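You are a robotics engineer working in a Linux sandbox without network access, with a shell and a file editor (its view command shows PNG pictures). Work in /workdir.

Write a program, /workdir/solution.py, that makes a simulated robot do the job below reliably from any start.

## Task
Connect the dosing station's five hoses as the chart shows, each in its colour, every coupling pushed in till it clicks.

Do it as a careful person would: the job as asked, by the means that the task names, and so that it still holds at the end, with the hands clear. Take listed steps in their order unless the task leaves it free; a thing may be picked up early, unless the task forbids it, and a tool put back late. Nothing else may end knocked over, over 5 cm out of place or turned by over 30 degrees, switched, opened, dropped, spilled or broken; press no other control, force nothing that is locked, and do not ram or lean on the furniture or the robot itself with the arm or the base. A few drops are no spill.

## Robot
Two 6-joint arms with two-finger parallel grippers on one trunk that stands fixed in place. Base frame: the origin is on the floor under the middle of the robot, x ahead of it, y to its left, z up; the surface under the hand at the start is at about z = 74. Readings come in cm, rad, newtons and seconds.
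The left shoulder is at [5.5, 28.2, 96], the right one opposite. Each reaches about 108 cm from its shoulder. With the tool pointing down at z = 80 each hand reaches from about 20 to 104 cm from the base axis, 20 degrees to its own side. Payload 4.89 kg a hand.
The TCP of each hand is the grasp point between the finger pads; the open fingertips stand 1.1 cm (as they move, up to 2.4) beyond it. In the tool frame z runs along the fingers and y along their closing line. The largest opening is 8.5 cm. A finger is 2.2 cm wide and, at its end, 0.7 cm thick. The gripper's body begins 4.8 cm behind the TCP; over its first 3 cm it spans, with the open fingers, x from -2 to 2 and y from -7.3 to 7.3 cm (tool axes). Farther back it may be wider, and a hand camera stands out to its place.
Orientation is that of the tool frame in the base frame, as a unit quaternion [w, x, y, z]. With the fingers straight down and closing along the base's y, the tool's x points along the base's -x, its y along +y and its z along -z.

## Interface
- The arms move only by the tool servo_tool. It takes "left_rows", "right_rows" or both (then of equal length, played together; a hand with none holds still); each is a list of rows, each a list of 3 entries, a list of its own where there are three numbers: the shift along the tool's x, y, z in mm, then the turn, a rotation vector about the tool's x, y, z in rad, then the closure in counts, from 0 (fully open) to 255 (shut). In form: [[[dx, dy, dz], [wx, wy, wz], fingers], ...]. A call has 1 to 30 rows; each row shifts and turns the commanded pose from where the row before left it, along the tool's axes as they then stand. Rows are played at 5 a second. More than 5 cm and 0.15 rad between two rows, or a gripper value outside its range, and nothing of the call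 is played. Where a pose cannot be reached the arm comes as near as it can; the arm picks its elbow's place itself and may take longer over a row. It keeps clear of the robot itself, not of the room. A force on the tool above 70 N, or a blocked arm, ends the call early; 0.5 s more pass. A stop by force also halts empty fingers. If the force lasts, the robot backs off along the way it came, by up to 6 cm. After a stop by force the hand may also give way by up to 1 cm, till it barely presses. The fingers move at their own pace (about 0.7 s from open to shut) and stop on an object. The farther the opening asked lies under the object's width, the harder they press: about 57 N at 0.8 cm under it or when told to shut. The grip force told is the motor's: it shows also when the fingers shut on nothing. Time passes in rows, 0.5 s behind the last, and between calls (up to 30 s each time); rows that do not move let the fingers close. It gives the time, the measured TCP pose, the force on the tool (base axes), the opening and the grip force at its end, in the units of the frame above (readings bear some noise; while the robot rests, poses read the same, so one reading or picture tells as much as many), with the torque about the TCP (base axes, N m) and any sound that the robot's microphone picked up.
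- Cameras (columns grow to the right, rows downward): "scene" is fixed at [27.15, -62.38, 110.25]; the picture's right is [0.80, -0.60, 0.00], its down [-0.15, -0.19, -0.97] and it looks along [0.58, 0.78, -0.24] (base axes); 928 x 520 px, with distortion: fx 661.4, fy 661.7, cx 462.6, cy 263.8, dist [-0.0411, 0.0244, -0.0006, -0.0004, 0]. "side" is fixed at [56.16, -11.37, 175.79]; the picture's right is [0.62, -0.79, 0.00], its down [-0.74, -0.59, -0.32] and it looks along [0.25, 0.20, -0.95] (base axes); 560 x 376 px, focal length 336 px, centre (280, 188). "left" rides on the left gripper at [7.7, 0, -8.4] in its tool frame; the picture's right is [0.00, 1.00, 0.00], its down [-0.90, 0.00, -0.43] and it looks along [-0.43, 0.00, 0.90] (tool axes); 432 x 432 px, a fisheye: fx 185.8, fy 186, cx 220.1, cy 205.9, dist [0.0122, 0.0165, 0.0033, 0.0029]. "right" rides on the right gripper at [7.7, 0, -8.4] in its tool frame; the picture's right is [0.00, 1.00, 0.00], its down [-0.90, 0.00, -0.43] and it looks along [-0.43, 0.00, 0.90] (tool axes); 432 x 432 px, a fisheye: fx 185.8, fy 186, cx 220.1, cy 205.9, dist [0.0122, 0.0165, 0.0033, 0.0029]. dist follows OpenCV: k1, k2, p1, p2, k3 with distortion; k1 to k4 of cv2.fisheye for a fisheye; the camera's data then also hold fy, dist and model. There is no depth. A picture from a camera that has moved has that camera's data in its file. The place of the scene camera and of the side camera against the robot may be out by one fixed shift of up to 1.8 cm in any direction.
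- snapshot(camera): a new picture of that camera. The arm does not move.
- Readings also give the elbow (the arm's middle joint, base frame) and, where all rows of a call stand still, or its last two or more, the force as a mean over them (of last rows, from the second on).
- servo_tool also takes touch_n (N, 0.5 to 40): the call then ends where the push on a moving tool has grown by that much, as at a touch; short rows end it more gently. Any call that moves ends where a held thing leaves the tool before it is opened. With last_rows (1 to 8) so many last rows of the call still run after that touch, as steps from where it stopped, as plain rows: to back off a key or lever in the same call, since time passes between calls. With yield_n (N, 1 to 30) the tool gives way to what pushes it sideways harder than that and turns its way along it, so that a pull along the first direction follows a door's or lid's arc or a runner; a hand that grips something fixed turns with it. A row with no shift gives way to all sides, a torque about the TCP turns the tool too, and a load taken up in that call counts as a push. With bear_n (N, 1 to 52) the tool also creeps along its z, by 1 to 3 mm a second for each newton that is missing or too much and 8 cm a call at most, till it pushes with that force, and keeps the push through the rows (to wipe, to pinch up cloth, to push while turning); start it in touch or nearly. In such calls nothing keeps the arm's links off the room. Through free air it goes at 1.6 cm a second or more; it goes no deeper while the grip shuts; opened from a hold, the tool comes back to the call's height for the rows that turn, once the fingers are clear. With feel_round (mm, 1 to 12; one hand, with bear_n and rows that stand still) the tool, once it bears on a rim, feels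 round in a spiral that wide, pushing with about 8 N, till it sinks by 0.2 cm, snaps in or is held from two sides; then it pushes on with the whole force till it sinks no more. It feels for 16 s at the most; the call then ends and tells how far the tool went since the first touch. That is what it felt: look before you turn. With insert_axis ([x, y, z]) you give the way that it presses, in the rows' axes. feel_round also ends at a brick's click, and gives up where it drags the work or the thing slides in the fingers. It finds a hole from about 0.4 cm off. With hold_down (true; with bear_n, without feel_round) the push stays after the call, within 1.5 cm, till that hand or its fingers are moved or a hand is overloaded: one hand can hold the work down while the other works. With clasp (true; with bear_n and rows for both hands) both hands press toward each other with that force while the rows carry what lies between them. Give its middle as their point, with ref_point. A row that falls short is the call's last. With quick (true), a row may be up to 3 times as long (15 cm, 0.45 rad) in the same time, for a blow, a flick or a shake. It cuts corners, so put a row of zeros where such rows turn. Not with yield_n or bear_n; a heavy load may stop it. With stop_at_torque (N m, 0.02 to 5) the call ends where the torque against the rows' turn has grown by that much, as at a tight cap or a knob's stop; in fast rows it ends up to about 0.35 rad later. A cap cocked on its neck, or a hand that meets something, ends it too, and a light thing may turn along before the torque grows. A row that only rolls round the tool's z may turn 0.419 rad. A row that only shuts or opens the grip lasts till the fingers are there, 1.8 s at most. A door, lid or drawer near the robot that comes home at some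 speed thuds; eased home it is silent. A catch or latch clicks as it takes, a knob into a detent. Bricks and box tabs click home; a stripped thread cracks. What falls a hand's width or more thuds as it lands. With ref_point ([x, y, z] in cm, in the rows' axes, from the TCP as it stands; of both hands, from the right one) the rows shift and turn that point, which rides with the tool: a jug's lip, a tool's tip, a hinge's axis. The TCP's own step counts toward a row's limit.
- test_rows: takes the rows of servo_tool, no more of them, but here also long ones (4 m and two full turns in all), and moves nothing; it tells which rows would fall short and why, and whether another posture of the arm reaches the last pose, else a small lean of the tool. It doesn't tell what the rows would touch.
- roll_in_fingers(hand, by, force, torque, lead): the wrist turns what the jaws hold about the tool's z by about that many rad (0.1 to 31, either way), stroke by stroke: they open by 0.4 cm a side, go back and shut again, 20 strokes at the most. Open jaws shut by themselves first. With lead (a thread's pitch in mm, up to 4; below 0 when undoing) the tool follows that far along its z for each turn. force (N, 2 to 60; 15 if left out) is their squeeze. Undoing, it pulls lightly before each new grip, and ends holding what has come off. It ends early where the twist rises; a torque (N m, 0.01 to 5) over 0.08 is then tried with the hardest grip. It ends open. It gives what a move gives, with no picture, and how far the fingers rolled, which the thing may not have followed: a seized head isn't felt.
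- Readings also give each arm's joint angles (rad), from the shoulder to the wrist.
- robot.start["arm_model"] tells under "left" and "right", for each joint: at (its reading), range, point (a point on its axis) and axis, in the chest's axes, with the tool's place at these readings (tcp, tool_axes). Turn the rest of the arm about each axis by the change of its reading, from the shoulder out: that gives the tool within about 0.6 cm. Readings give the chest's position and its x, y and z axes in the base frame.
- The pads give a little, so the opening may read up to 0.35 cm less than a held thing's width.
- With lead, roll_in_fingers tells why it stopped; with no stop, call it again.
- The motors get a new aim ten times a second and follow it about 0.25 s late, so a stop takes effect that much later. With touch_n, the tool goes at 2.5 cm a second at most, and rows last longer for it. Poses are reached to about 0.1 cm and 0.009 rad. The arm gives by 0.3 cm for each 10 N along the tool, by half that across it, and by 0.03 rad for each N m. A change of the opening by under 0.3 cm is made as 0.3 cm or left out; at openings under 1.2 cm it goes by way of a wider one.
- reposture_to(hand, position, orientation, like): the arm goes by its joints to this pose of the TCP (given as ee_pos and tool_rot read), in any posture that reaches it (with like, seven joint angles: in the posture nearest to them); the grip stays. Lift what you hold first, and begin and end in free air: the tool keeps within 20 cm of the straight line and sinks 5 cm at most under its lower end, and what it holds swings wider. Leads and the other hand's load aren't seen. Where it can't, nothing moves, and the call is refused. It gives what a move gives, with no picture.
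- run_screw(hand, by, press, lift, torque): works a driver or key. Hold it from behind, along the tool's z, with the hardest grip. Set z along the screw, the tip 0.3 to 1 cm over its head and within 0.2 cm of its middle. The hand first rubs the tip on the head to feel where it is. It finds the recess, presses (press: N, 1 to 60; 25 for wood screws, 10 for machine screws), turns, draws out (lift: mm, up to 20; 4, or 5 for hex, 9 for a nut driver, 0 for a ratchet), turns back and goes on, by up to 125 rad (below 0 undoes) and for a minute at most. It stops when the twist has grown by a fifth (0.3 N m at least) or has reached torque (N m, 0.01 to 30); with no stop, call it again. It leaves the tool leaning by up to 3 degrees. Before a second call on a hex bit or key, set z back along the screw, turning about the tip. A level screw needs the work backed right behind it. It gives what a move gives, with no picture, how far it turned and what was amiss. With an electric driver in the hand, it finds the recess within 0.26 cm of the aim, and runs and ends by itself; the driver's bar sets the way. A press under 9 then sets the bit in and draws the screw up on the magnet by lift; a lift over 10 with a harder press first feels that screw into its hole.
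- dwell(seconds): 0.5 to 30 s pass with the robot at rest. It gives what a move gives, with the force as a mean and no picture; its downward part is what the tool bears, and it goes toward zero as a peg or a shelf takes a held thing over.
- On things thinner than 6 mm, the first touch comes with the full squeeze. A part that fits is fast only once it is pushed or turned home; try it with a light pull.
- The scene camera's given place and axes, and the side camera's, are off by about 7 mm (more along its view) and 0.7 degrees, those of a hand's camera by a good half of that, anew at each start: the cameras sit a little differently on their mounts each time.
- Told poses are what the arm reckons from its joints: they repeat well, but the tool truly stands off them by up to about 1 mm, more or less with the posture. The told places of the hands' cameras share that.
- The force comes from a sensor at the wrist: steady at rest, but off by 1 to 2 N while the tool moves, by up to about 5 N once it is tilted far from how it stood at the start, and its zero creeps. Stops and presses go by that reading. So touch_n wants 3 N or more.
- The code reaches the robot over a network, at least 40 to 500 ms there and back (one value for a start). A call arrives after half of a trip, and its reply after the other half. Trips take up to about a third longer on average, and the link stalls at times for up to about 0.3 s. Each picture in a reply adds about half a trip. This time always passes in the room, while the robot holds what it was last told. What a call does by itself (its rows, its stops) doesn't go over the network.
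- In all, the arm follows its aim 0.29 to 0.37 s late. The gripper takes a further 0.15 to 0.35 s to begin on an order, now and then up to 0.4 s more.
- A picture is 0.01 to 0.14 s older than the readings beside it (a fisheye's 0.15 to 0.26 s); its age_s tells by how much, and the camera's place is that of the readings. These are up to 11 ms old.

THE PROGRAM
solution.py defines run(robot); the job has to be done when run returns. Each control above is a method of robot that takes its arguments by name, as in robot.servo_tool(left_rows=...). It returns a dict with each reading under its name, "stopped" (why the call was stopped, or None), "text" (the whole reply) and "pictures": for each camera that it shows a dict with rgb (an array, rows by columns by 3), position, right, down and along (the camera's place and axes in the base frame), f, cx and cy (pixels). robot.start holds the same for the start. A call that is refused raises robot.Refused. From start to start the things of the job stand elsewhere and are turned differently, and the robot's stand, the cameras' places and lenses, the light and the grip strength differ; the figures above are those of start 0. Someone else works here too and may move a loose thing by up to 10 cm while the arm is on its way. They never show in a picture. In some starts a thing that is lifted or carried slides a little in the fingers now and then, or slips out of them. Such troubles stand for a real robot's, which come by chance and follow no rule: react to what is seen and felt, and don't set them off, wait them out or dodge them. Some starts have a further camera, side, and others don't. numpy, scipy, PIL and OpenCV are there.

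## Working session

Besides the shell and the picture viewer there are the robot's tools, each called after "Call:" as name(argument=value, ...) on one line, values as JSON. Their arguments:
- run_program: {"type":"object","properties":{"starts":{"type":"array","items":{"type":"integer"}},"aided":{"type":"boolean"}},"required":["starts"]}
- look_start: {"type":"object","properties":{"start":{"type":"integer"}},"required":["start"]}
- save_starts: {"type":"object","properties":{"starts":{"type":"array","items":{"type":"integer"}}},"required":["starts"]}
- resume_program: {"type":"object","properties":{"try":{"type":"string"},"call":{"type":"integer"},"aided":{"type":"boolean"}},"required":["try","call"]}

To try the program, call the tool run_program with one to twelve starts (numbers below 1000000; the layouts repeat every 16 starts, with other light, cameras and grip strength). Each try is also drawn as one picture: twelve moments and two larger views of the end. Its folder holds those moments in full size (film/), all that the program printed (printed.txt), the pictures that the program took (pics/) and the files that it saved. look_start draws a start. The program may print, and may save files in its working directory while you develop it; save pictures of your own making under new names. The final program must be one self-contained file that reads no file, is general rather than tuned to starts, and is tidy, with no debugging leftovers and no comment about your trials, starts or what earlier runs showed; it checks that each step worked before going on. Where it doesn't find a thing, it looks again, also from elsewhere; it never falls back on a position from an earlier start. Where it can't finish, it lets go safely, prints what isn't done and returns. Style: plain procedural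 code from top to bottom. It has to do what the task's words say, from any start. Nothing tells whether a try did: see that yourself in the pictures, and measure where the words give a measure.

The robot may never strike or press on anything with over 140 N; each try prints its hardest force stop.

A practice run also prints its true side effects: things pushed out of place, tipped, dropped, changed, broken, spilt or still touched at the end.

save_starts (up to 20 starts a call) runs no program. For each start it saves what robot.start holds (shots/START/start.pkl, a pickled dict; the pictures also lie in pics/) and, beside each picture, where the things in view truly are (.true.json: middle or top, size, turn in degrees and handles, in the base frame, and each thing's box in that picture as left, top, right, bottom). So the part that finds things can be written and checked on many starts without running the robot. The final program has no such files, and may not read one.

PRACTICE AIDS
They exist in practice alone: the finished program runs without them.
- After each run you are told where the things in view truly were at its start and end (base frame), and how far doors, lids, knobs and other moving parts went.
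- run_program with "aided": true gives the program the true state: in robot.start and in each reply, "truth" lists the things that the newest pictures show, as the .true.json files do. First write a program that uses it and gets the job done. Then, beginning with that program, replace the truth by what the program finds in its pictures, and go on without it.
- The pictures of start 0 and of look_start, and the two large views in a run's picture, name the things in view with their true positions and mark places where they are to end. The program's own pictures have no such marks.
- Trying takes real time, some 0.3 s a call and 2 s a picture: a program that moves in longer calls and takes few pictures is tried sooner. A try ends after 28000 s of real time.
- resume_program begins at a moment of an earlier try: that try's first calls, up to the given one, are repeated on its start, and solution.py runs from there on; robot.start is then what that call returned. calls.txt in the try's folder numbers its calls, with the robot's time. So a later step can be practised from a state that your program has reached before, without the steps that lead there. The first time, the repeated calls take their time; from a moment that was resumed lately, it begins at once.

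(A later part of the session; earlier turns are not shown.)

Call:
run_program(starts=[33,34,35,37,38,43,45,47,62,60,57,48])

```text
start 33: the program ran to its end; ended at 905 s after 511 calls; force stops 0; side effects: none; picture: runs/017_start33/film.png
truly, at the start (base frame, cm): blue hose middle [50.3, 24.5, 74.4]; blue coupling middle [62.3, 29.8, 74.9], turned -86.0 degrees; blue coupling middle [62.9, 20.8, 74.9], turned -86.0 degrees; pink hose middle [62.8, 15.3, 74.4]; pink coupling middle [74.6, 21.3, 74.9], turned -85.0 degrees; pink coupling middle [75.5, 12.3, 74.9], turned -85.0 degrees; blue hose middle [61.5, -5.2, 74.4]; blue coupling middle [73.7, -0.8, 74.9], turned -88.0 degrees; blue coupling middle [74.0, -9.8, 74.9], turned -88.0 degrees; pink hose middle [52.2, -14.2, 74.4]; pink coupling middle [64.9, -10.8, 74.9], turned -95.0 degrees; pink coupling middle [64.1, -19.8, 74.9], turned -95.0 degrees; green hose middle [53.5, -34.1, 74.4]; green coupling middle [65.7, -29.2, 74.9], turned -88.0 degrees; green coupling middle [66.0, -38.2, 74.9], turned -88.0 degrees
truly, at the end (base frame, cm): blue hose middle [67.6, 19.8, 76.1]; blue coupling middle [79.0, 30.0, 78.0], turned -90.0 degrees; blue coupling middle [79.0, 9.5, 78.0], turned -91.0 degrees; pink hose middle [67.9, 8.6, 76.1]; pink coupling middle [79.0, 20.0, 78.0], turned -89.0 degrees; pink coupling middle [79.0, -2.5, 78.0], turned -91.0 degrees; blue hose middle [68.5, -8.8, 76.3]; blue coupling middle [79.0, 4.0, 78.0], turned -89.0 degrees; blue coupling middle [79.0, -22.0, 78.0], turned -91.0 degrees; pink hose middle [67.5, -17.7, 76.1]; pink coupling middle [79.0, -8.0, 78.0], turned -90.0 degrees; pink coupling middle [79.0, -27.5, 78.0],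 turned -90.0 degrees; green hose middle [67.5, -26.5, 76.2]; green coupling middle [78.9, -16.5, 78.0], turned -89.0 degrees; green coupling middle [79.0, -36.5, 78.0], turned -90.0 degrees
All five hoses are connected. | real s 1332

start 34: the program ran to its end; ended at 1107 s after 554 calls; force stops 0; side effects: none; picture: runs/017_start34/film.png
truly, at the start (base frame, cm): blue hose middle [62.7, 25.1, 74.6]; blue coupling middle [68.4, 36.2, 74.9], turned -48.0 degrees; blue coupling middle [74.2, 31.5, 74.9], turned -44.0 degrees; pink hose middle [63.6, 18.1, 74.6]; pink coupling middle [76.2, 17.8, 74.9], turned -111.0 degrees; pink coupling middle [74.7, 11.8, 74.9], turned -101.0 degrees; blue hose middle [65.4, 6.5, 74.4]; blue coupling middle [78.5, 5.4, 74.9], turned -115.0 degrees; blue coupling middle [74.7, -2.8, 74.9], turned -115.0 degrees; pink hose middle [59.5, -15.6, 74.4]; pink coupling middle [68.6, -6.1, 74.9], turned -64.0 degrees; pink coupling middle [72.5, -14.2, 74.9], turned -64.0 degrees; green hose middle [66.5, -30.2, 74.4]; green coupling middle [78.4, -24.5, 74.9], turned -85.0 degrees; green coupling middle [79.2, -33.5, 74.9], turned -84.0 degrees
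truly, at the end (base frame, cm): blue hose middle [72.6, 24.8, 76.0]; blue coupling middle [84.0, 35.0, 78.0], turned -90.0 degrees; blue coupling middle [84.0, 14.5, 78.0], turned -91.0 degrees; pink hose middle [72.9, 13.8, 76.1]; pink coupling middle [84.0, 25.0, 78.0], turned -89.0 degrees; pink coupling middle [84.0, 2.5, 78.0], turned -91.0 degrees; blue hose middle [73.5, -4.0, 76.2]; blue coupling middle [84.0, 9.0, 78.0], turned -89.0 degrees; blue coupling middle [84.0, -17.0, 78.0], turned -91.0 degrees; pink hose middle [72.5, -12.7, 76.1]; pink coupling middle [84.0, -3.0, 78.0], turned -89.0 degrees; pink coupling middle [84.0, -22.5, 78.0], turned -90.0 degrees; green hose middle [72.5, -21.5, 76.3]; green coupling middle [84.0, -11.5, 78.0], turned -90.0 degrees; green coupling middle [84.0, -31.5, 78.0], turned -90.0 degrees
All five hoses are connected. | real s 1498

start 35: the program ran to its end; ended at 868 s after 510 calls; force stops 0; side effects: none; picture: runs/017_start35/film.png
truly, at the start (base frame, cm): blue hose middle [68.7, 25.3, 74.4]; blue coupling middle [81.7, 24.8, 74.9], turned -113.0 degrees; blue coupling middle [78.3, 16.2, 74.9], turned -113.0 degrees; pink hose middle [72.7, 15.5, 74.6]; pink coupling middle [85.3, 17.8, 74.9], turned -101.0 degrees; pink coupling middle [84.1, 8.5, 74.9], turned -103.0 degrees; blue hose middle [68.5, -12.0, 74.6]; blue coupling middle [79.8, -5.6, 74.9], turned -80.0 degrees; blue coupling middle [81.4, -14.2, 74.9], turned -81.0 degrees; pink hose middle [61.4, -14.5, 74.4]; pink coupling middle [73.4, -9.3, 74.9], turned -86.0 degrees; pink coupling middle [74.0, -18.3, 74.9], turned -86.0 degrees; green hose middle [73.4, -36.1, 74.4]; green coupling middle [86.5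, -36.2, 74.9], turned -111.0 degrees; green coupling middle [83.3, -44.7, 74.9], turned -111.0 degrees
truly, at the end (base frame, cm): blue hose middle [77.6, 14.8, 76.0]; blue coupling middle [89.0, 25.0, 78.0], turned -89.0 degrees; blue coupling middle [88.9, 4.5, 78.0], turned -91.0 degrees; pink hose middle [77.9, 3.7, 76.2]; pink coupling middle [89.0, 15.0, 78.0], turned -89.0 degrees; pink coupling middle [89.0, -7.5, 78.0], turned -90.0 degrees; blue hose middle [78.5, -13.9, 76.2]; blue coupling middle [89.0, -1.1, 78.0], turned -89.0 degrees; blue coupling middle [89.0, -27.0, 78.0], turned -91.0 degrees; pink hose middle [77.5, -22.8, 76.0]; pink coupling middle [88.9, -13.0, 78.0], turned -90.0 degrees; pink coupling middle [89.0, -32.5, 78.0], turned -91.0 degrees; green hose middle [77.5, -31.4, 76.3]; green coupling middle [89.0, -21.5, 78.0], turned -90.0 degrees; green coupling middle [88.9, -41.5, 78.0], turned -90.0 degrees
All five hoses are connected. | real s 1264

start 37: the program ran to its end; ended at 827 s after 509 calls; force stops 0; side effects: none; picture: runs/017_start37/film.png
truly, at the start (base frame, cm): blue hose middle [62.7, 31.6, 74.6]; blue coupling middle [72.2, 39.7, 74.9], turned -70.0 degrees; blue coupling middle [75.6, 33.5, 74.9], turned -64.0 degrees; pink hose middle [58.0, 26.5, 74.5]; pink coupling middle [71.0, 25.4, 74.9], turned -116.0 degrees; pink coupling middle [67.1, 16.8, 74.9], turned -117.0 degrees; blue hose middle [60.1, 4.3, 74.4]; blue coupling middle [70.0, 9.7, 74.9], turned -65.0 degrees; blue coupling middle [73.8, 1.6, 74.9], turned -65.0 degrees; pink hose middle [53.5, -3.3, 74.4]; pink coupling middle [67.1, -1.6, 74.9], turned -100.0 degrees; pink coupling middle [63.8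, -10.9, 74.9], turned -106.0 degrees; green hose middle [59.5, -15.5, 74.4]; green coupling middle [72.6, -15.9, 74.9], turned -112.0 degrees; green coupling middle [69.3, -24.3, 74.9], turned -112.0 degrees
truly, at the end (base frame, cm): blue hose middle [67.6, 29.8, 76.0]; blue coupling middle [79.0, 40.0, 78.0], turned -89.0 degrees; blue coupling middle [78.9, 19.5, 78.0], turned -91.0 degrees; pink hose middle [67.9, 18.7, 76.1]; pink coupling middle [78.9, 30.0, 78.0], turned -89.0 degrees; pink coupling middle [79.0, 7.5, 78.0], turned -90.0 degrees; blue hose middle [68.8, 2.3, 76.3]; blue coupling middle [79.0, 14.0, 78.0], turned -89.0 degrees; blue coupling middle [78.9, -12.0, 78.0], turned -91.0 degrees; pink hose middle [67.5, -7.7, 76.1]; pink coupling middle [79.0, 2.0, 78.0], turned -89.0 degrees; pink coupling middle [79.0, -17.5, 78.0], turned -90.0 degrees; green hose middle [67.4, -16.4, 76.2]; green coupling middle [78.9, -6.5, 78.0], turned -90.0 degrees; green coupling middle [78.9, -26.5, 78.0], turned -91.0 degrees
All five hoses are connected. | real s 1246

start 38: the program ran to its end; ended at 1051 s after 533 calls; force stops 0; side effects: none; picture: runs/017_start38/film.png
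truly, at the start (base frame, cm): blue hose middle [58.7, 33.9, 74.5]; blue coupling middle [71.4, 30.0, 74.9], turned -127.0 degrees; blue coupling middle [65.5, 22.7, 74.9], turned -129.0 degrees; pink hose middle [67.4, 22.2, 74.4]; pink coupling middle [80.5, 21.2, 74.9], turned -114.0 degrees; pink coupling middle [76.8, 13.0, 74.9], turned -114.0 degrees; blue hose middle [67.0, -7.3, 74.4]; blue coupling middle [77.1, 1.5, 74.9], turned -68.0 degrees; blue coupling middle [79.9, -7.1, 74.9], turned -68.0 degrees; pink hose middle [60.0, -15.5, 74.8]; pink coupling middle [72.1, -18.8, 74.9], turned -125.0 degrees; pink coupling middle [69.4, -24.0, 74.9], turned -114.0 degrees; green hose middle [68.0, -25.3, 74.4]; green coupling middle [81.1, -24.6, 74.9], turned -108.0 degrees; green coupling middle [78.6, -33.3, 74.9], turned -107.0 degrees
truly, at the end (base frame, cm): blue hose middle [72.6, 19.8, 76.1]; blue coupling middle [84.0, 30.0, 78.0], turned -90.0 degrees; blue coupling middle [84.0, 9.5, 78.0], turned -90.0 degrees; pink hose middle [72.8, 8.8, 76.2]; pink coupling middle [84.0, 20.0, 78.0], turned -89.0 degrees; pink coupling middle [83.9, -2.5, 78.0], turned -91.0 degrees; blue hose middle [73.4, -8.9, 76.3]; blue coupling middle [84.0, 4.0, 78.0], turned -89.0 degrees; blue coupling middle [83.9, -22.0, 78.0], turned -91.0 degrees; pink hose middle [72.4, -17.8, 76.1]; pink coupling middle [83.9, -8.0, 78.0], turned -89.0 degrees; pink coupling middle [83.9, -27.5, 78.0], turned -90.0 degrees; green hose middle [72.5, -26.4, 76.2]; green coupling middle [84.0, -16.5, 78.0], turned -90.0 degrees; green coupling middle [83.9, -36.5, 78.0], turned -90.0 degrees
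All five hoses are connected. | real s 1461

start 43: the program ran to its end; ended at 981 s after 526 calls; force stops 0; side effects: none; picture: runs/017_start43/film.png
truly, at the start (base frame, cm): blue hose middle [64.2, 32.0, 74.5]; blue coupling middle [77.1, 29.6, 74.9], turned -121.0 degrees; blue coupling middle [72.6, 22.1, 74.9], turned -119.0 degrees; pink hose middle [72.2, 20.0, 74.4]; pink coupling middle [84.3, 24.9, 74.9], turned -88.0 degrees; pink coupling middle [84.7, 15.9, 74.9], turned -88.0 degrees; blue hose middle [67.5, 9.7, 74.4]; blue coupling middle [80.7, 10.1, 74.9], turned -108.0 degrees; blue coupling middle [77.9, 1.6, 74.9], turned -108.0 degrees; pink hose middle [67.6, -13.1, 74.4]; pink coupling middle [76.7, -3.7, 74.9], turned -64.0 degrees; pink coupling middle [80.6, -11.8, 74.9], turned -64.0 degrees; green hose middle [73.0, -26.2, 74.4]; green coupling middle [85.4, -21.7, 74.9], turned -90.0 degrees; green coupling middle [85.3, -30.7, 74.9], turned -90.0 degrees
truly, at the end (base frame, cm): blue hose middle [77.6, 29.8, 76.1]; blue coupling middle [89.0, 40.0, 78.0], turned -90.0 degrees; blue coupling middle [89.0, 19.5, 78.0], turned -90.0 degrees; pink hose middle [77.9, 18.8, 76.1]; pink coupling middle [88.9, 30.0, 78.0], turned -89.0 degrees; pink coupling middle [89.0, 7.5, 78.0], turned -91.0 degrees; blue hose middle [78.5, 1.0, 76.1]; blue coupling middle [89.0, 14.0, 78.0], turned -89.0 degrees; blue coupling middle [88.9, -12.0, 78.0], turned -91.0 degrees; pink hose middle [77.5, -7.7, 76.1]; pink coupling middle [89.0, 2.0, 78.0], turned -90.0 degrees; pink coupling middle [88.9, -17.5, 78.0], turned -90.0 degrees; green hose middle [77.5, -16.4, 76.3]; green coupling middle [89.0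, -6.5, 78.0], turned -90.0 degrees; green coupling middle [88.9, -26.5, 78.0], turned -90.0 degrees
All five hoses are connected. | real s 1371

start 45: the program ran to its end; ended at 961 s after 555 calls; force stops 0; side effects: none; picture: runs/017_start45/film.png
truly, at the start (base frame, cm): blue hose middle [65.7, 37.1, 74.4]; blue coupling middle [78.6, 34.8, 74.9], turned -120.0 degrees; blue coupling middle [74.0, 27.0, 74.9], turned -120.0 degrees; pink hose middle [61.9, 16.0, 74.4]; pink coupling middle [74.9, 18.0, 74.9], turned -101.0 degrees; pink coupling middle [73.1, 9.2, 74.9], turned -101.0 degrees; blue hose middle [63.7, -4.6, 74.4]; blue coupling middle [74.9, 1.9, 74.9], turned -81.0 degrees; blue coupling middle [76.7, -6.9, 74.9], turned -79.0 degrees; pink hose middle [54.0, -8.5, 74.6]; pink coupling middle [66.1, -4.0, 74.9], turned -90.0 degrees; pink coupling middle [66.5, -12.7, 74.9], turned -90.0 degrees; green hose middle [67.2, -36.5, 74.4]; green coupling middle [76.1, -26.9, 74.9], turned -63.0 degrees; green coupling middle [80.2, -34.9, 74.9], turned -63.0 degrees
truly, at the end (base frame, cm): blue hose middle [72.6, 19.7, 76.1]; blue coupling middle [84.0, 30.0, 78.0], turned -90.0 degrees; blue coupling middle [84.0, 9.5, 78.0], turned -90.0 degrees; pink hose middle [72.9, 8.8, 76.2]; pink coupling middle [84.0, 20.0, 78.0], turned -89.0 degrees; pink coupling middle [84.0, -2.5, 78.0], turned -90.0 degrees; blue hose middle [73.5, -8.9, 76.3]; blue coupling middle [84.0, 4.0, 78.0], turned -89.0 degrees; blue coupling middle [83.9, -22.0, 78.0], turned -91.0 degrees; pink hose middle [72.5, -17.7, 76.1]; pink coupling middle [84.0, -8.0, 78.0], turned -89.0 degrees; pink coupling middle [84.0, -27.5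, 78.0], turned -90.0 degrees; green hose middle [72.5, -26.4, 76.2]; green coupling middle [83.9, -16.5, 78.0], turned -89.0 degrees; green coupling middle [84.0, -36.5, 78.0], turned -90.0 degrees
All five hoses are connected. | real s 1377

start 47: the program ran to its end; ended at 967 s after 510 calls; force stops 0; side effects: none; picture: runs/017_start47/film.png
truly, at the start (base frame, cm): blue hose middle [55.0, 27.9, 74.4]; blue coupling middle [68.1, 28.5, 74.9], turned -108.0 degrees; blue coupling middle [65.4, 19.9, 74.9], turned -108.0 degrees; pink hose middle [62.9, 8.7, 74.4]; pink coupling middle [74.8, 14.2, 74.9], turned -85.0 degrees; pink coupling middle [75.6, 5.3, 74.9], turned -85.0 degrees; blue hose middle [64.1, -3.9, 74.4]; blue coupling middle [76.9, -1.0, 74.9], turned -97.0 degrees; blue coupling middle [75.7, -9.9, 74.9], turned -97.0 degrees; pink hose middle [68.0, -21.2, 74.4]; pink coupling middle [80.0, -15.9, 74.9], turned -87.0 degrees; pink coupling middle [80.6, -24.8, 74.9], turned -84.0 degrees; green hose middle [57.7, -29.6, 74.4]; green coupling middle [70.5, -28.9, 74.9], turned -108.0 degrees; green coupling middle [68.6, -36.9, 74.9], turned -105.0 degrees
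truly, at the end (base frame, cm): blue hose middle [72.6, 19.7, 76.0]; blue coupling middle [84.0, 30.0, 78.0], turned -89.0 degrees; blue coupling middle [83.9, 9.5, 78.0], turned -91.0 degrees; pink hose middle [72.8, 8.7, 76.2]; pink coupling middle [83.9, 20.0, 78.0], turned -89.0 degrees; pink coupling middle [84.0, -2.5, 78.0], turned -91.0 degrees; blue hose middle [73.5, -9.0, 76.3]; blue coupling middle [84.0, 4.0, 78.0], turned -89.0 degrees; blue coupling middle [84.0, -22.0, 78.0], turned -91.0 degrees; pink hose middle [72.4, -17.8, 76.1]; pink coupling middle [83.9, -8.0, 78.0], turned -89.0 degrees; pink coupling middle [83.9, -27.5, 78.0], turned -90.0 degrees; green hose middle [72.4, -26.4, 76.2]; green coupling middle [83.9, -16.5, 78.0], turned -89.0 degrees; green coupling middle [83.9, -36.5, 78.0], turned -91.0 degrees
All five hoses are connected. | real s 1336

start 62: the program ran to its end; ended at 1029 s after 597 calls; force stops 0; side effects: none; picture: runs/017_start62/film.png
truly, at the start (base frame, cm): blue hose middle [71.6, 21.5, 74.4]; blue coupling middle [81.3, 30.3, 74.9], turned -68.0 degrees; blue coupling middle [84.7, 22.0, 74.9], turned -68.0 degrees; pink hose middle [64.5, -4.1, 74.8]; pink coupling middle [76.2, 2.1, 74.9], turned -79.0 degrees; pink coupling middle [77.0, -5.5, 74.9], turned -76.0 degrees; blue hose middle [65.3, -5.2, 74.6]; blue coupling middle [78.6, -3.0, 74.9], turned -103.0 degrees; blue coupling middle [75.4, -14.9, 74.9], turned -113.0 degrees; pink hose middle [66.5, -17.7, 74.4]; pink coupling middle [79.2, -17.8, 74.9], turned -112.0 degrees; pink coupling middle [77.1, -25.5, 74.9], turned -107.0 degrees; green hose middle [73.2, -25.2, 74.6]; green coupling middle [86.0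, -24.0, 74.9], turned -106.0 degrees; green coupling middle [84.2, -32.8, 74.9], turned -105.0 degrees
truly, at the end (base frame, cm): blue hose middle [77.6, 14.7, 76.0]; blue coupling middle [89.0, 25.0, 78.0], turned -90.0 degrees; blue coupling middle [89.0, 4.5, 78.0], turned -91.0 degrees; pink hose middle [77.8, 3.6, 76.6]; pink coupling middle [89.0, -7.5, 78.0], turned 90.0 degrees; pink coupling middle [88.9, 15.0, 78.0], turned 91.0 degrees; blue hose middle [78.5, -14.0, 76.8]; blue coupling middle [88.9, -27.0, 78.0], turned 89.0 degrees; blue coupling middle [89.0, -1.0, 78.0], turned 91.0 degrees; pink hose middle [77.4, -22.8, 76.3]; pink coupling middle [88.9, -13.0, 78.0], turned -89.0 degrees; pink coupling middle [89.0, -32.5, 78.0], turned -90.0 degrees; green hose middle [77.4, -31.3, 76.7]; green coupling middle [88.9, -21.5, 78.0], turned -90.0 degrees; green coupling middle [89.0, -41.5, 78.0], turned -90.0 degrees
All five hoses are connected. | real s 1539

start 60: the program ran to its end; ended at 1030 s after 507 calls; force stops 0; side effects: none; picture: runs/017_start60/film.png
truly, at the start (base frame, cm): blue hose middle [61.4, 21.1, 74.4]; blue coupling middle [74.3, 23.6, 74.9], turned -99.0 degrees; blue coupling middle [72.9, 14.7, 74.9], turned -99.0 degrees; pink hose middle [74.4, 19.2, 75.2]; pink coupling middle [87.4, 17.1, 74.9], turned -123.0 degrees; pink coupling middle [82.4, 9.5, 74.9], turned -123.0 degrees; blue hose middle [68.4, 1.7, 74.4]; blue coupling middle [81.3, 3.5, 74.9], turned -101.0 degrees; blue coupling middle [79.8, -4.3, 74.9], turned -97.0 degrees; pink hose middle [62.0, -14.6, 74.4]; pink coupling middle [71.3, -5.6, 74.9], turned -67.0 degrees; pink coupling middle [75.1,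 -13.3, 74.9], turned -65.0 degrees; green hose middle [64.4, -29.1, 74.4]; green coupling middle [77.1, -25.8, 74.9], turned -96.0 degrees; green coupling middle [76.2, -34.8, 74.9], turned -96.0 degrees
truly, at the end (base frame, cm): blue hose middle [77.6, 19.7, 76.0]; blue coupling middle [89.0, 30.0, 78.0], turned -89.0 degrees; blue coupling middle [89.0, 9.5, 78.0], turned -90.0 degrees; pink hose middle [77.9, 8.3, 76.3]; pink coupling middle [89.0, 20.0, 78.0], turned -89.0 degrees; pink coupling middle [88.9, -2.5, 78.0], turned -91.0 degrees; blue hose middle [78.4, -9.0, 76.3]; blue coupling middle [88.9, 3.9, 78.0], turned -89.0 degrees; blue coupling middle [89.0, -22.0, 78.0], turned -91.0 degrees; pink hose middle [77.4, -17.7, 76.1]; pink coupling middle [89.0, -8.0, 78.0], turned -89.0 degrees; pink coupling middle [88.9, -27.5, 78.0], turned -90.0 degrees; green hose middle [77.4, -26.4, 76.3]; green coupling middle [89.0, -16.5, 78.0], turned -90.0 degrees; green coupling middle [88.9, -36.5, 78.0], turned -90.0 degrees
All five hoses are connected. | real s 1404

start 57: the program ran to its end; ended at 996 s after 531 calls; force stops 0; side effects: none; picture: runs/017_start57/film.png
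truly, at the start (base frame, cm): blue hose middle [56.3, 33.2, 74.6]; blue coupling middle [66.6, 41.4, 74.9], turned -71.0 degrees; blue coupling middle [69.4, 32.3, 74.9], turned -73.0 degrees; pink hose middle [62.9, 27.7, 74.4]; pink coupling middle [75.7, 25.0, 74.9], turned -123.0 degrees; pink coupling middle [71.0, 17.2, 74.9], turned -121.0 degrees; blue hose middle [61.8, 9.9, 74.4]; blue coupling middle [74.9, 10.4, 74.9], turned -108.0 degrees; blue coupling middle [72.1, 1.8, 74.9], turned -108.0 degrees; pink hose middle [57.8, -11.7, 74.4]; pink coupling middle [67.6, -2.9, 74.9], turned -68.0 degrees; pink coupling middle [70.9, -11.3, 74.9], turned -68.0 degrees; green hose middle [61.0, -25.7, 74.4]; green coupling middle [72.6, -19.5, 74.9], turned -82.0 degrees; green coupling middle [73.8, -28.4, 74.9], turned -82.0 degrees
truly, at the end (base frame, cm): blue hose middle [67.6, 29.8, 76.0]; blue coupling middle [79.0, 40.0, 78.0], turned -89.0 degrees; blue coupling middle [79.0, 19.5, 78.0], turned -90.0 degrees; pink hose middle [67.9, 18.8, 76.2]; pink coupling middle [79.0, 30.0, 78.0], turned -89.0 degrees; pink coupling middle [79.0, 7.5, 78.0], turned -90.0 degrees; blue hose middle [68.4, 1.0, 76.3]; blue coupling middle [78.9, 13.9, 78.0], turned -89.0 degrees; blue coupling middle [79.0, -12.0, 78.0], turned -91.0 degrees; pink hose middle [67.4, -7.8, 76.0]; pink coupling middle [78.9, 2.0, 78.0], turned -89.0 degrees; pink coupling middle [79.0, -17.5, 78.0], turned -91.0 degrees; green hose middle [67.5, -16.4, 76.3]; green coupling middle [79.0, -6.5, 78.0], turned -90.0 degrees; green coupling middle [79.0, -26.5, 78.0], turned -90.0 degrees
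All five hoses are connected. | real s 1402

start 48: the program ran to its end; ended at 1016 s after 507 calls; force stops 0; side effects: none; picture: runs/017_start48/film.png
truly, at the start (base frame, cm): blue hose middle [68.9, 25.6, 74.4]; blue coupling middle [77.4, 35.5, 74.9], turned -61.0 degrees; blue coupling middle [81.8, 27.7, 74.9], turned -61.0 degrees; pink hose middle [69.6, 12.1, 74.4]; pink coupling middle [78.1, 22.0, 74.9], turned -60.0 degrees; pink coupling middle [82.5, 14.2, 74.9], turned -61.0 degrees; blue hose middle [77.9, 7.9, 75.0]; blue coupling middle [85.9, -1.6, 74.9], turned -160.0 degrees; blue coupling middle [80.8, -4.7, 74.9], turned -149.0 degrees; pink hose middle [68.3, -11.8, 74.7]; pink coupling middle [80.2, -8.4, 74.9], turned -95.0 degrees; pink coupling middle [80.7, -13.3, 75.6], turned -78.0 degrees; green hose middle [73.6, -15.1, 74.4]; green coupling middle [86.4, -18.2, 74.9], turned -125.0 degrees; green coupling middle [80.6, -26.5, 74.9], turned -128.0 degrees
truly, at the end (base frame, cm): blue hose middle [77.6, 24.7, 76.0]; blue coupling middle [89.0, 35.0, 78.0], turned -90.0 degrees; blue coupling middle [88.9, 14.5, 78.0], turned -90.0 degrees; pink hose middle [77.9, 13.8, 76.2]; pink coupling middle [89.0, 25.0, 78.0], turned -90.0 degrees; pink coupling middle [89.0, 2.5, 78.0], turned -91.0 degrees; blue hose middle [78.4, -4.0, 76.3]; blue coupling middle [88.9, 8.9, 78.0], turned -89.0 degrees; blue coupling middle [89.0, -17.0, 78.0], turned -91.0 degrees; pink hose middle [77.5, -12.7, 76.1]; pink coupling middle [89.0, -3.0, 78.0], turned -90.0 degrees; pink coupling middle [88.9, -22.5, 78.0], turned -90.0 degrees; green hose middle [77.5, -21.4, 76.2]; green coupling middle [89.0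, -11.5, 78.0], turned -90.0 degrees; green coupling middle [88.9, -31.5, 78.0], turned -90.0 degrees
All five hoses are connected. | real s 1399
```

```bash
cd /workdir
cp -r src src_v2; python3 summ.py 'runs/017*'; grep -c stuck runs/017*/trace.txt
```

```text
017_33 35:L6|55:L5|76:L3|96:L1|115:b0+20|156:b2+25|195:p1+22|234:p4+18|274:b3+18|312:b7+29|351:p5+16|390:p8+24|431:g6+26|471:g9+22
017_34 35:L6|56:L5|77:L3|98:L0|118:L1|138:L1|159:b0+24|199:b2+17|239:p1+28|280:p4+17|319:b3+17|359:b7+20|397:p5+24|436:p8 s(-0.08,-5.0)+22|475:g6+24|514:g9+19
017_35 35:L6|56:L1|75:L5|96:L3|116:b0+20|153:b2+20|191:p1+23|232:p4+24|271:b3+18|310:b7+22|350:p5+29|392:p8+22|431:g6+17|471:g9+21
017_37 38:L1|59:L5|79:L6|101:L3|122:b0+16|160:b2+13|198:p1 s(-0.26,3.5)+13|236:p4+22|275:b3+20|315:b7+19|354:p5+22|395:p8+26|433:g6+19|471:g9+17
017_38 35:L5|55:L6|77:L3|98:L0|118:L1|138:b0+18|178:b2+19|216:p1+28|257:p4+18|296:b3+22|336:b7+15|375:p5+18|414:p8+20|454:g6+27|494:g9+15
017_43 35:L0|54:L6|73:L5|94:L3|114:L1|135:b0+14|174:b2+17|213:p1+21|253:p4+20|292:b3+21|331:b7+17|369:p5+18|408:p8+18|446:g6+22|487:g9+16
017_45 38:L6|58:L5|80:L3|101:L1|120:L0|141:b0+24|182:b2+26|222:p1+18|262:p4+24|301:b3+14|340:b7+18|379:p5+27|418:p8+24|457:g6 miss-0.04 miss-0.0+14|514:g9+26
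017_47 35:L6|55:L5|76:L3|97:L1|117:b0+25|156:b2+17|194:p1+17|233:p4+14|272:b3+18|313:b7+22|354:p5+20|394:p8+18|433:g6+20|472:g9+15
017_48 35:L5|55:L6|77:L3|96:L1|117:b0+25|158:b2+16|196:p1+23|236:p4+18|274:b3 s(-0.23,2.5)+14|312:b7+21|351:p5+18|389:p8+16|429:g6+22|469:g9+19
017_57 35:L6|56:L5|77:L3|96:L1|117:L0|137:b0+29|180:b2+18|219:p1+18|257:p4+22|297:b3+22|335:b7+18|374:p5+22|413:p8+19|451:g6+20|492:g9+23
017_60 35:L6|55:L5|76:L3|97:L1|116:b0+28|158:b2+21|197:p1+23|236:p4+16|273:b3+15|311:b7+18|350:p5+25|389:p8+18|428:g6+26|469:g9+18
017_62 35:L6|56:L5|77:L3|ghost|98:L1|119:L1|139:L1|159:L3|180:b0+22|219:FREE-b|241:b2+22|280:p1+15|318:p4+27|358:b3 s(0.37,5.0)+22|399:b7+17|438:p5+22|478:p8+19|517:g6+29|558:g9+17
runs/017_start33/trace.txt:0
runs/017_start34/trace.txt:0
runs/017_start35/trace.txt:0
runs/017_start37/trace.txt:0
runs/017_start38/trace.txt:0
runs/017_start43/trace.txt:0
runs/017_start45/trace.txt:2
runs/017_start47/trace.txt:0
runs/017_start48/trace.txt:0
runs/017_start57/trace.txt:0
runs/017_start60/trace.txt:0
runs/017_start62/trace.txt:0
```

View /workdir/runs/017_start62/film.png

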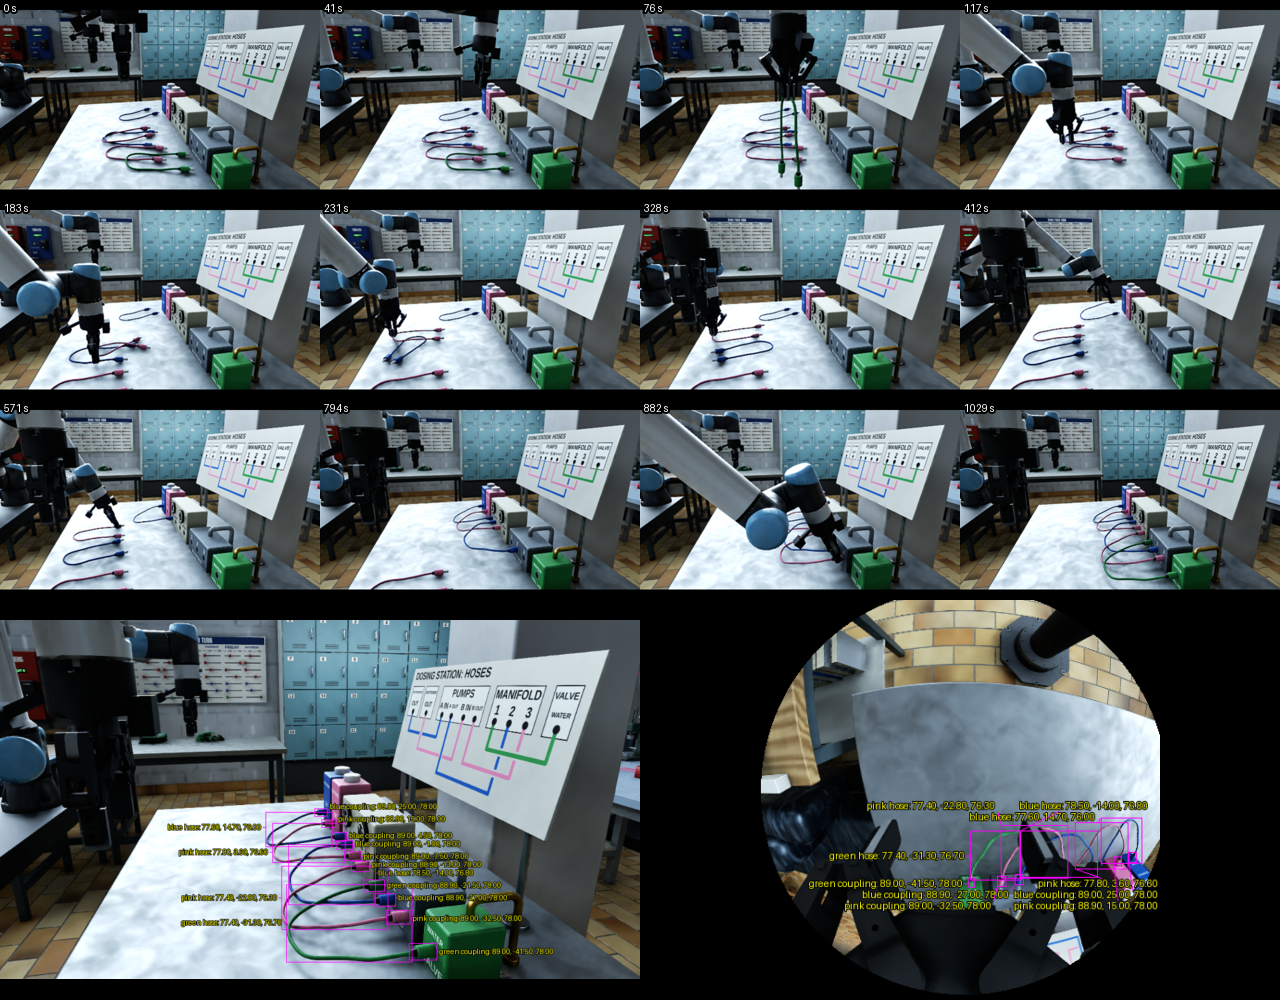

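```bash
cd /workdir && cat src/30_camera.py src/40_station.py src/45_chart.py
```

```text
# ---------------------------------------------------------------- the hand cameras

def mounted(picture, mount, frame):
    """A picture with its camera's true place and axes in the station's frame."""
    origin, turn = frame
    told = np.array([picture['right'], picture['down'], picture['along']], float)
    axes = Rotation.from_rotvec(mount[3:]).as_matrix() @ told @ turn
    return dict(picture, place=turn.T @ (picture['position'] + mount[:3] @ told - origin), axes=axes)


def look(job, hand):
    picture = job['robot'].snapshot(camera=hand)['pictures'][hand]
    return mounted(picture, job['mount'][hand], job['frame'][hand])


def lens(view, angle):
    k, square = view['dist'], angle * angle
    return 1 + square * (k[0] + square * (k[1] + square * (k[2] + square * k[3])))


def project(view, points):
    x, y, z = np.moveaxis((points - view['place']) @ view['axes'].T, -1, 0)
    radius = np.hypot(x, y) + 1e-9
    angle = np.arctan2(radius, z)
    scale = angle * lens(view, angle) / radius
    return np.stack([view['cx'] + view['f'] * x * scale, view['cy'] + view['fy'] * y * scale], -1)


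def rays(view, pixels):
    x, y = (pixels[..., 0] - view['cx']) / view['f'], (pixels[..., 1] - view['cy']) / view['fy']
    radius = np.hypot(x, y) + 1e-9
    angle = radius
    for _ in range(8):
        angle = radius / lens(view, angle)
    scale = np.sin(angle) / radius
    return np.stack([x * scale, y * scale, np.cos(angle)], -1) @ view['axes']


def sample(image, pixels):
    """The image at any array of (column, row) pairs; black outside."""
    flat = pixels.reshape(-1, 2).astype(np.float32)
    padded = np.pad(flat, ((0, -len(flat) % 1024), (0, 0))).reshape(-1, 1024, 2)
    values = cv2.remap(image, padded, None, cv2.INTER_LINEAR)
    return values.reshape((-1,) + image.shape[2:])[:len(flat)].reshape(pixels.shape[:-1] + image.shape[2:])


def in_sight(view, points):
    """Whether points are well inside the lens's circle and short of the fingers."""
    direction = (points - view['place']) @ view['axes'].T
    direction /= np.linalg.norm(direction, axis=-1, keepdims=True)
    return (direction[..., 2] > 0.47) & (direction[..., 1] < 0.14)


def grid(origin, row_step, rows, column_step, columns):
    return origin + np.arange(rows)[:, None, None] * row_step + np.arange(columns)[None, :, None] * column_step


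# ---------------------------------------------------------------- finding the station

def port_likeness(view, points, angles, inner, outer):
    """How much a black disc in a lighter rim shows at each point of an upright face."""
    shade = np.log(view['rgb'].max(-1).astype(np.float32) + 25)
    ring = np.stack([0 * angles, np.cos(angles), np.sin(angles)], -1)
    rise = (sample(shade, project(view, points[..., None, :] + outer * ring))
            - sample(shade, project(view, points[..., None, :] + inner * ring)))
    return rise.mean(-1) - 0.5 * rise.std(-1)


def sight_port(view, port, reach, angles):
    """Where a port seems to be, by the given part of its rim; None if it isn't plain within `reach`."""
    places = grid(PORTS[port] - reach * (LEFT + UP), reach / 12 * LEFT, 25, reach / 12 * UP, 25)
    likeness = port_likeness(view, places, angles, 0.72, 1.08)
    row, column = np.unravel_index(likeness.argmax(), likeness.shape)
    if likeness.max() < 0.12 or not (0 < row < 24 and 0 < column < 24):
        return None
    weight = np.clip(likeness - 0.7 * likeness.max(), 0, None)
    return np.tensordot(weight, places) / weight.sum()


def search_station(view):
    """The frame in which the row of ports fits a picture best, and how well it fits."""
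    step, corner = 0.25, np.array([64.0, -70.0, TABLE_HEIGHT + PORTS[0, 2]])
    places = grid(corner, step * AHEAD, 160, step * LEFT, 560)
    likeness = port_likeness(view, places, np.arange(8) * np.pi / 4, 0.45, 1.35) * in_sight(view, places)
    likeness = ndimage.maximum_filter(np.clip(likeness, 0, 0.5), 2)
    best = (-1, None)
    for yaw in np.radians(np.arange(-15, 15.1, 0.5)):
        offsets = np.round(PORTS @ turn_about_z(yaw).T / step)[:, :2]
        total = sum(ndimage.shift(likeness, -offset, order=0) for offset in offsets)
        if total.max() > best[0]:
            row, column = np.unravel_index(total.argmax(), total.shape)
            best = total.max(), (corner + [row * step, column * step, -PORTS[0, 2]], turn_about_z(yaw))
    return best


def sight_ports(view, reach):
    """The pixels of the ports that show clearly within `reach` of where they are expected."""
    found = []
    for port, towards in enumerate(PORTS - view['place']):
        distance = np.linalg.norm(towards)
        if distance < min(38, 2 * towards[0]) and in_sight(view, PORTS[port] + 1.2 * UP):
            place = sight_port(view, port, reach, np.arange(24) * np.pi / 12)
            if place is not None:
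                found.append((port, project(view, place)))
    return found


def fit_mount(pictures, mount, frame):
    """Fit how the camera sits on the hand and where the station stands to the ports in the pictures."""
    def unpack(values):
        return values[:6], (values[6:9], turn_about_z(values[9]))

    def misses(values):
        views = [mounted(picture, *unpack(values)) for picture in pictures]
        pixels = [project(views[k], PORTS[index]) - pixel for k, index, pixel in sightings]
        return np.concatenate(pixels + [values[:3] * 0.2, values[3:6] * 10, [(values[8] - TABLE_HEIGHT) * 1.5]])

    values = np.r_[mount, frame[0], np.arctan2(frame[1][1, 0], frame[1][0, 0])]
    for reach in (1.8, 0.7, 0.45):
        sightings = [(k, index, pixel) for k, picture in enumerate(pictures)
                     for index, pixel in sight_ports(mounted(picture, *unpack(values)), reach)]
        if len(sightings) < 3 * len(pictures):
            return None
        fit = least_squares(misses, values, loss='soft_l1', f_scale=0.3, x_scale='jac')
        values = fit.x
    return unpack(values) if np.median(np.abs(fit.fun)) < 0.4 else None


def find_station(job):
    """Look for the row of ports from well back, with either hand and from several places."""
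    for x, y in ((58, 20), (62, 12), (52, 28)):
        for hand in HANDS:
            make_way(job, hand)
            stand = np.array([x, SIDE[hand] * y, TABLE_HEIGHT + 20]), tool_axes(-SIDE[hand] * 0.25, np.radians(42))
            move(job, hand, stand, opening=8.5, rest=2)
            score, frame = search_station(look(job, hand))
            print('search', score, frame[0])  # DBG
            if score > 3.6:
                job['frame'] = {'left': frame, 'right': frame}
                return True
    return False


def calibrate(job, hand):
    """View the ports from several sides to learn how the camera truly sits on the hand."""
    stands = ((-11, 14, 15, 0, 58), (-9, 22, 12, -38, 35), (-6.5, 15, 13, 0, 22),
              (-9, 9, 12, 38, 35), (-9, 12, 9, 0, 45))
    pictures = []
    make_way(job, hand)
    for aside in (0, 4):
        for x, y, z, yaw, lean in stands:
            place = np.array([x, SIDE[hand] * (y + aside), z])
            move(job, hand, (place, tool_axes(np.radians(SIDE[hand] * yaw), np.radians(lean))), rest=2)
            pictures.append(look(job, hand))
        fit = fit_mount(pictures, job['mount'][hand], job['frame'][hand])
        if fit:
            job['mount'][hand], job['frame'][hand] = fit
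            return True
    return False


def park(job, hand):
    """Take the hand up, back and out to its own side."""
    place, axes = job['aim'][hand]
    height = TABLE_HEIGHT + TRAVEL_HEIGHT + 5
    way = [(np.r_[place[:2], max(place[2], height - 5)], axes)] if place[2] < height - 6 else []
    way.append((np.array([52, SIDE[hand] * 44, height]), tool_axes(0, 0)))
    move(job, hand, *[to_station(job, hand, *p) for p in way])
    job['parked'].add(hand)


def new_job(robot):
    job = {'robot': robot, 'reading': robot.start, 'heard': '', 'parked': set(), 'plugged': set(),
           'failed': [], 'tries': [0] * len(PORTS), 'lifts': [0] * len(PORTS),
           'frame': {hand: (np.zeros(3), np.eye(3)) for hand in HANDS},
           'mount': {hand: np.zeros(6) for hand in HANDS}, 'closure': {hand: 0 for hand in HANDS}}
    job['aim'] = {hand: told_pose(job, hand) for hand in HANDS}
    return job


def make_way(job, hand):
    """Park the other hand, so that this one can work."""
    other = HANDS[hand == 'left']
    if other not in job['parked']:
        park(job, other)
    job['parked'].discard(hand)


# ---------------------------------------------------------------- reading the chart

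def chart_links(view):
    """For each port its hose's colour and the port at the other end; None unless all of it is plain.

    Each hose is drawn as a level bar with a riser at either end, so the ten ends of the bars
    come in the order of the ports.
    """
    down = -0.15 * heading(0, np.radians(78))
    rgb = sample(view['rgb'], project(view, grid(np.array([28.0, 42, 50]), down, 250, -0.15 * LEFT, 560)))
    chroma, light = chroma_of(rgb), rgb.max(-1)
    middle = np.s_[90:170, 190:370]
    paper = np.median(chroma[middle], (0, 1))
    plain = (np.linalg.norm(chroma - paper, axis=-1) < 0.12) & (light > 0.7 * np.median(light[middle]))
    plain = ndimage.binary_opening(ndimage.binary_closing(plain, np.ones((9, 9))), np.ones((15, 15)))
    patches = ndimage.label(plain)[0]
    board = ndimage.binary_fill_holes(patches == np.bincount(patches[middle].ravel(), minlength=2)[1:].argmax() + 1)
    shares = colour_shares(chroma - paper) * ndimage.binary_erosion(board, iterations=4)[..., None]
    bars = []
    for colour in range(len(COLOURS)):
        level = ndimage.grey_opening(shares[..., colour], size=(1, 13))
        ink = ndimage.binary_closing(level > max(0.1, 0.4 * level.max()), np.ones((3, 19)))
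        bars += [(colour, columns.start, columns.stop) for _, columns in ndimage.find_objects(ndimage.label(ink)[0])
                 if columns.stop - columns.start > 25]
    ends = sorted(end for bar in bars for end in bar[1:])
    if len(ends) != len(PORTS) or np.abs(np.diff(ends) / np.ptp(ends) - np.diff(PORTS[:, 1]) / -np.ptp(PORTS[:, 1])).max() > 0.05:
        return None
    links = {}
    for colour, left, right in bars:
        links[ends.index(left)], links[ends.index(right)] = (colour, ends.index(right)), (colour, ends.index(left))
    return links


def read_chart(job):
    for x, y, z in ((-12, 5, 32), (-7, 2, 34), (-16, 9, 30), (-10, 0, 28)):
        for hand in HANDS[::-1]:
            make_way(job, hand)
            move(job, hand, (np.array([x, SIDE[hand] * y, z]), tool_axes(0, np.radians(78))), rest=2)
            links = chart_links(look(job, hand))
            if links:
                return links
    return None
```

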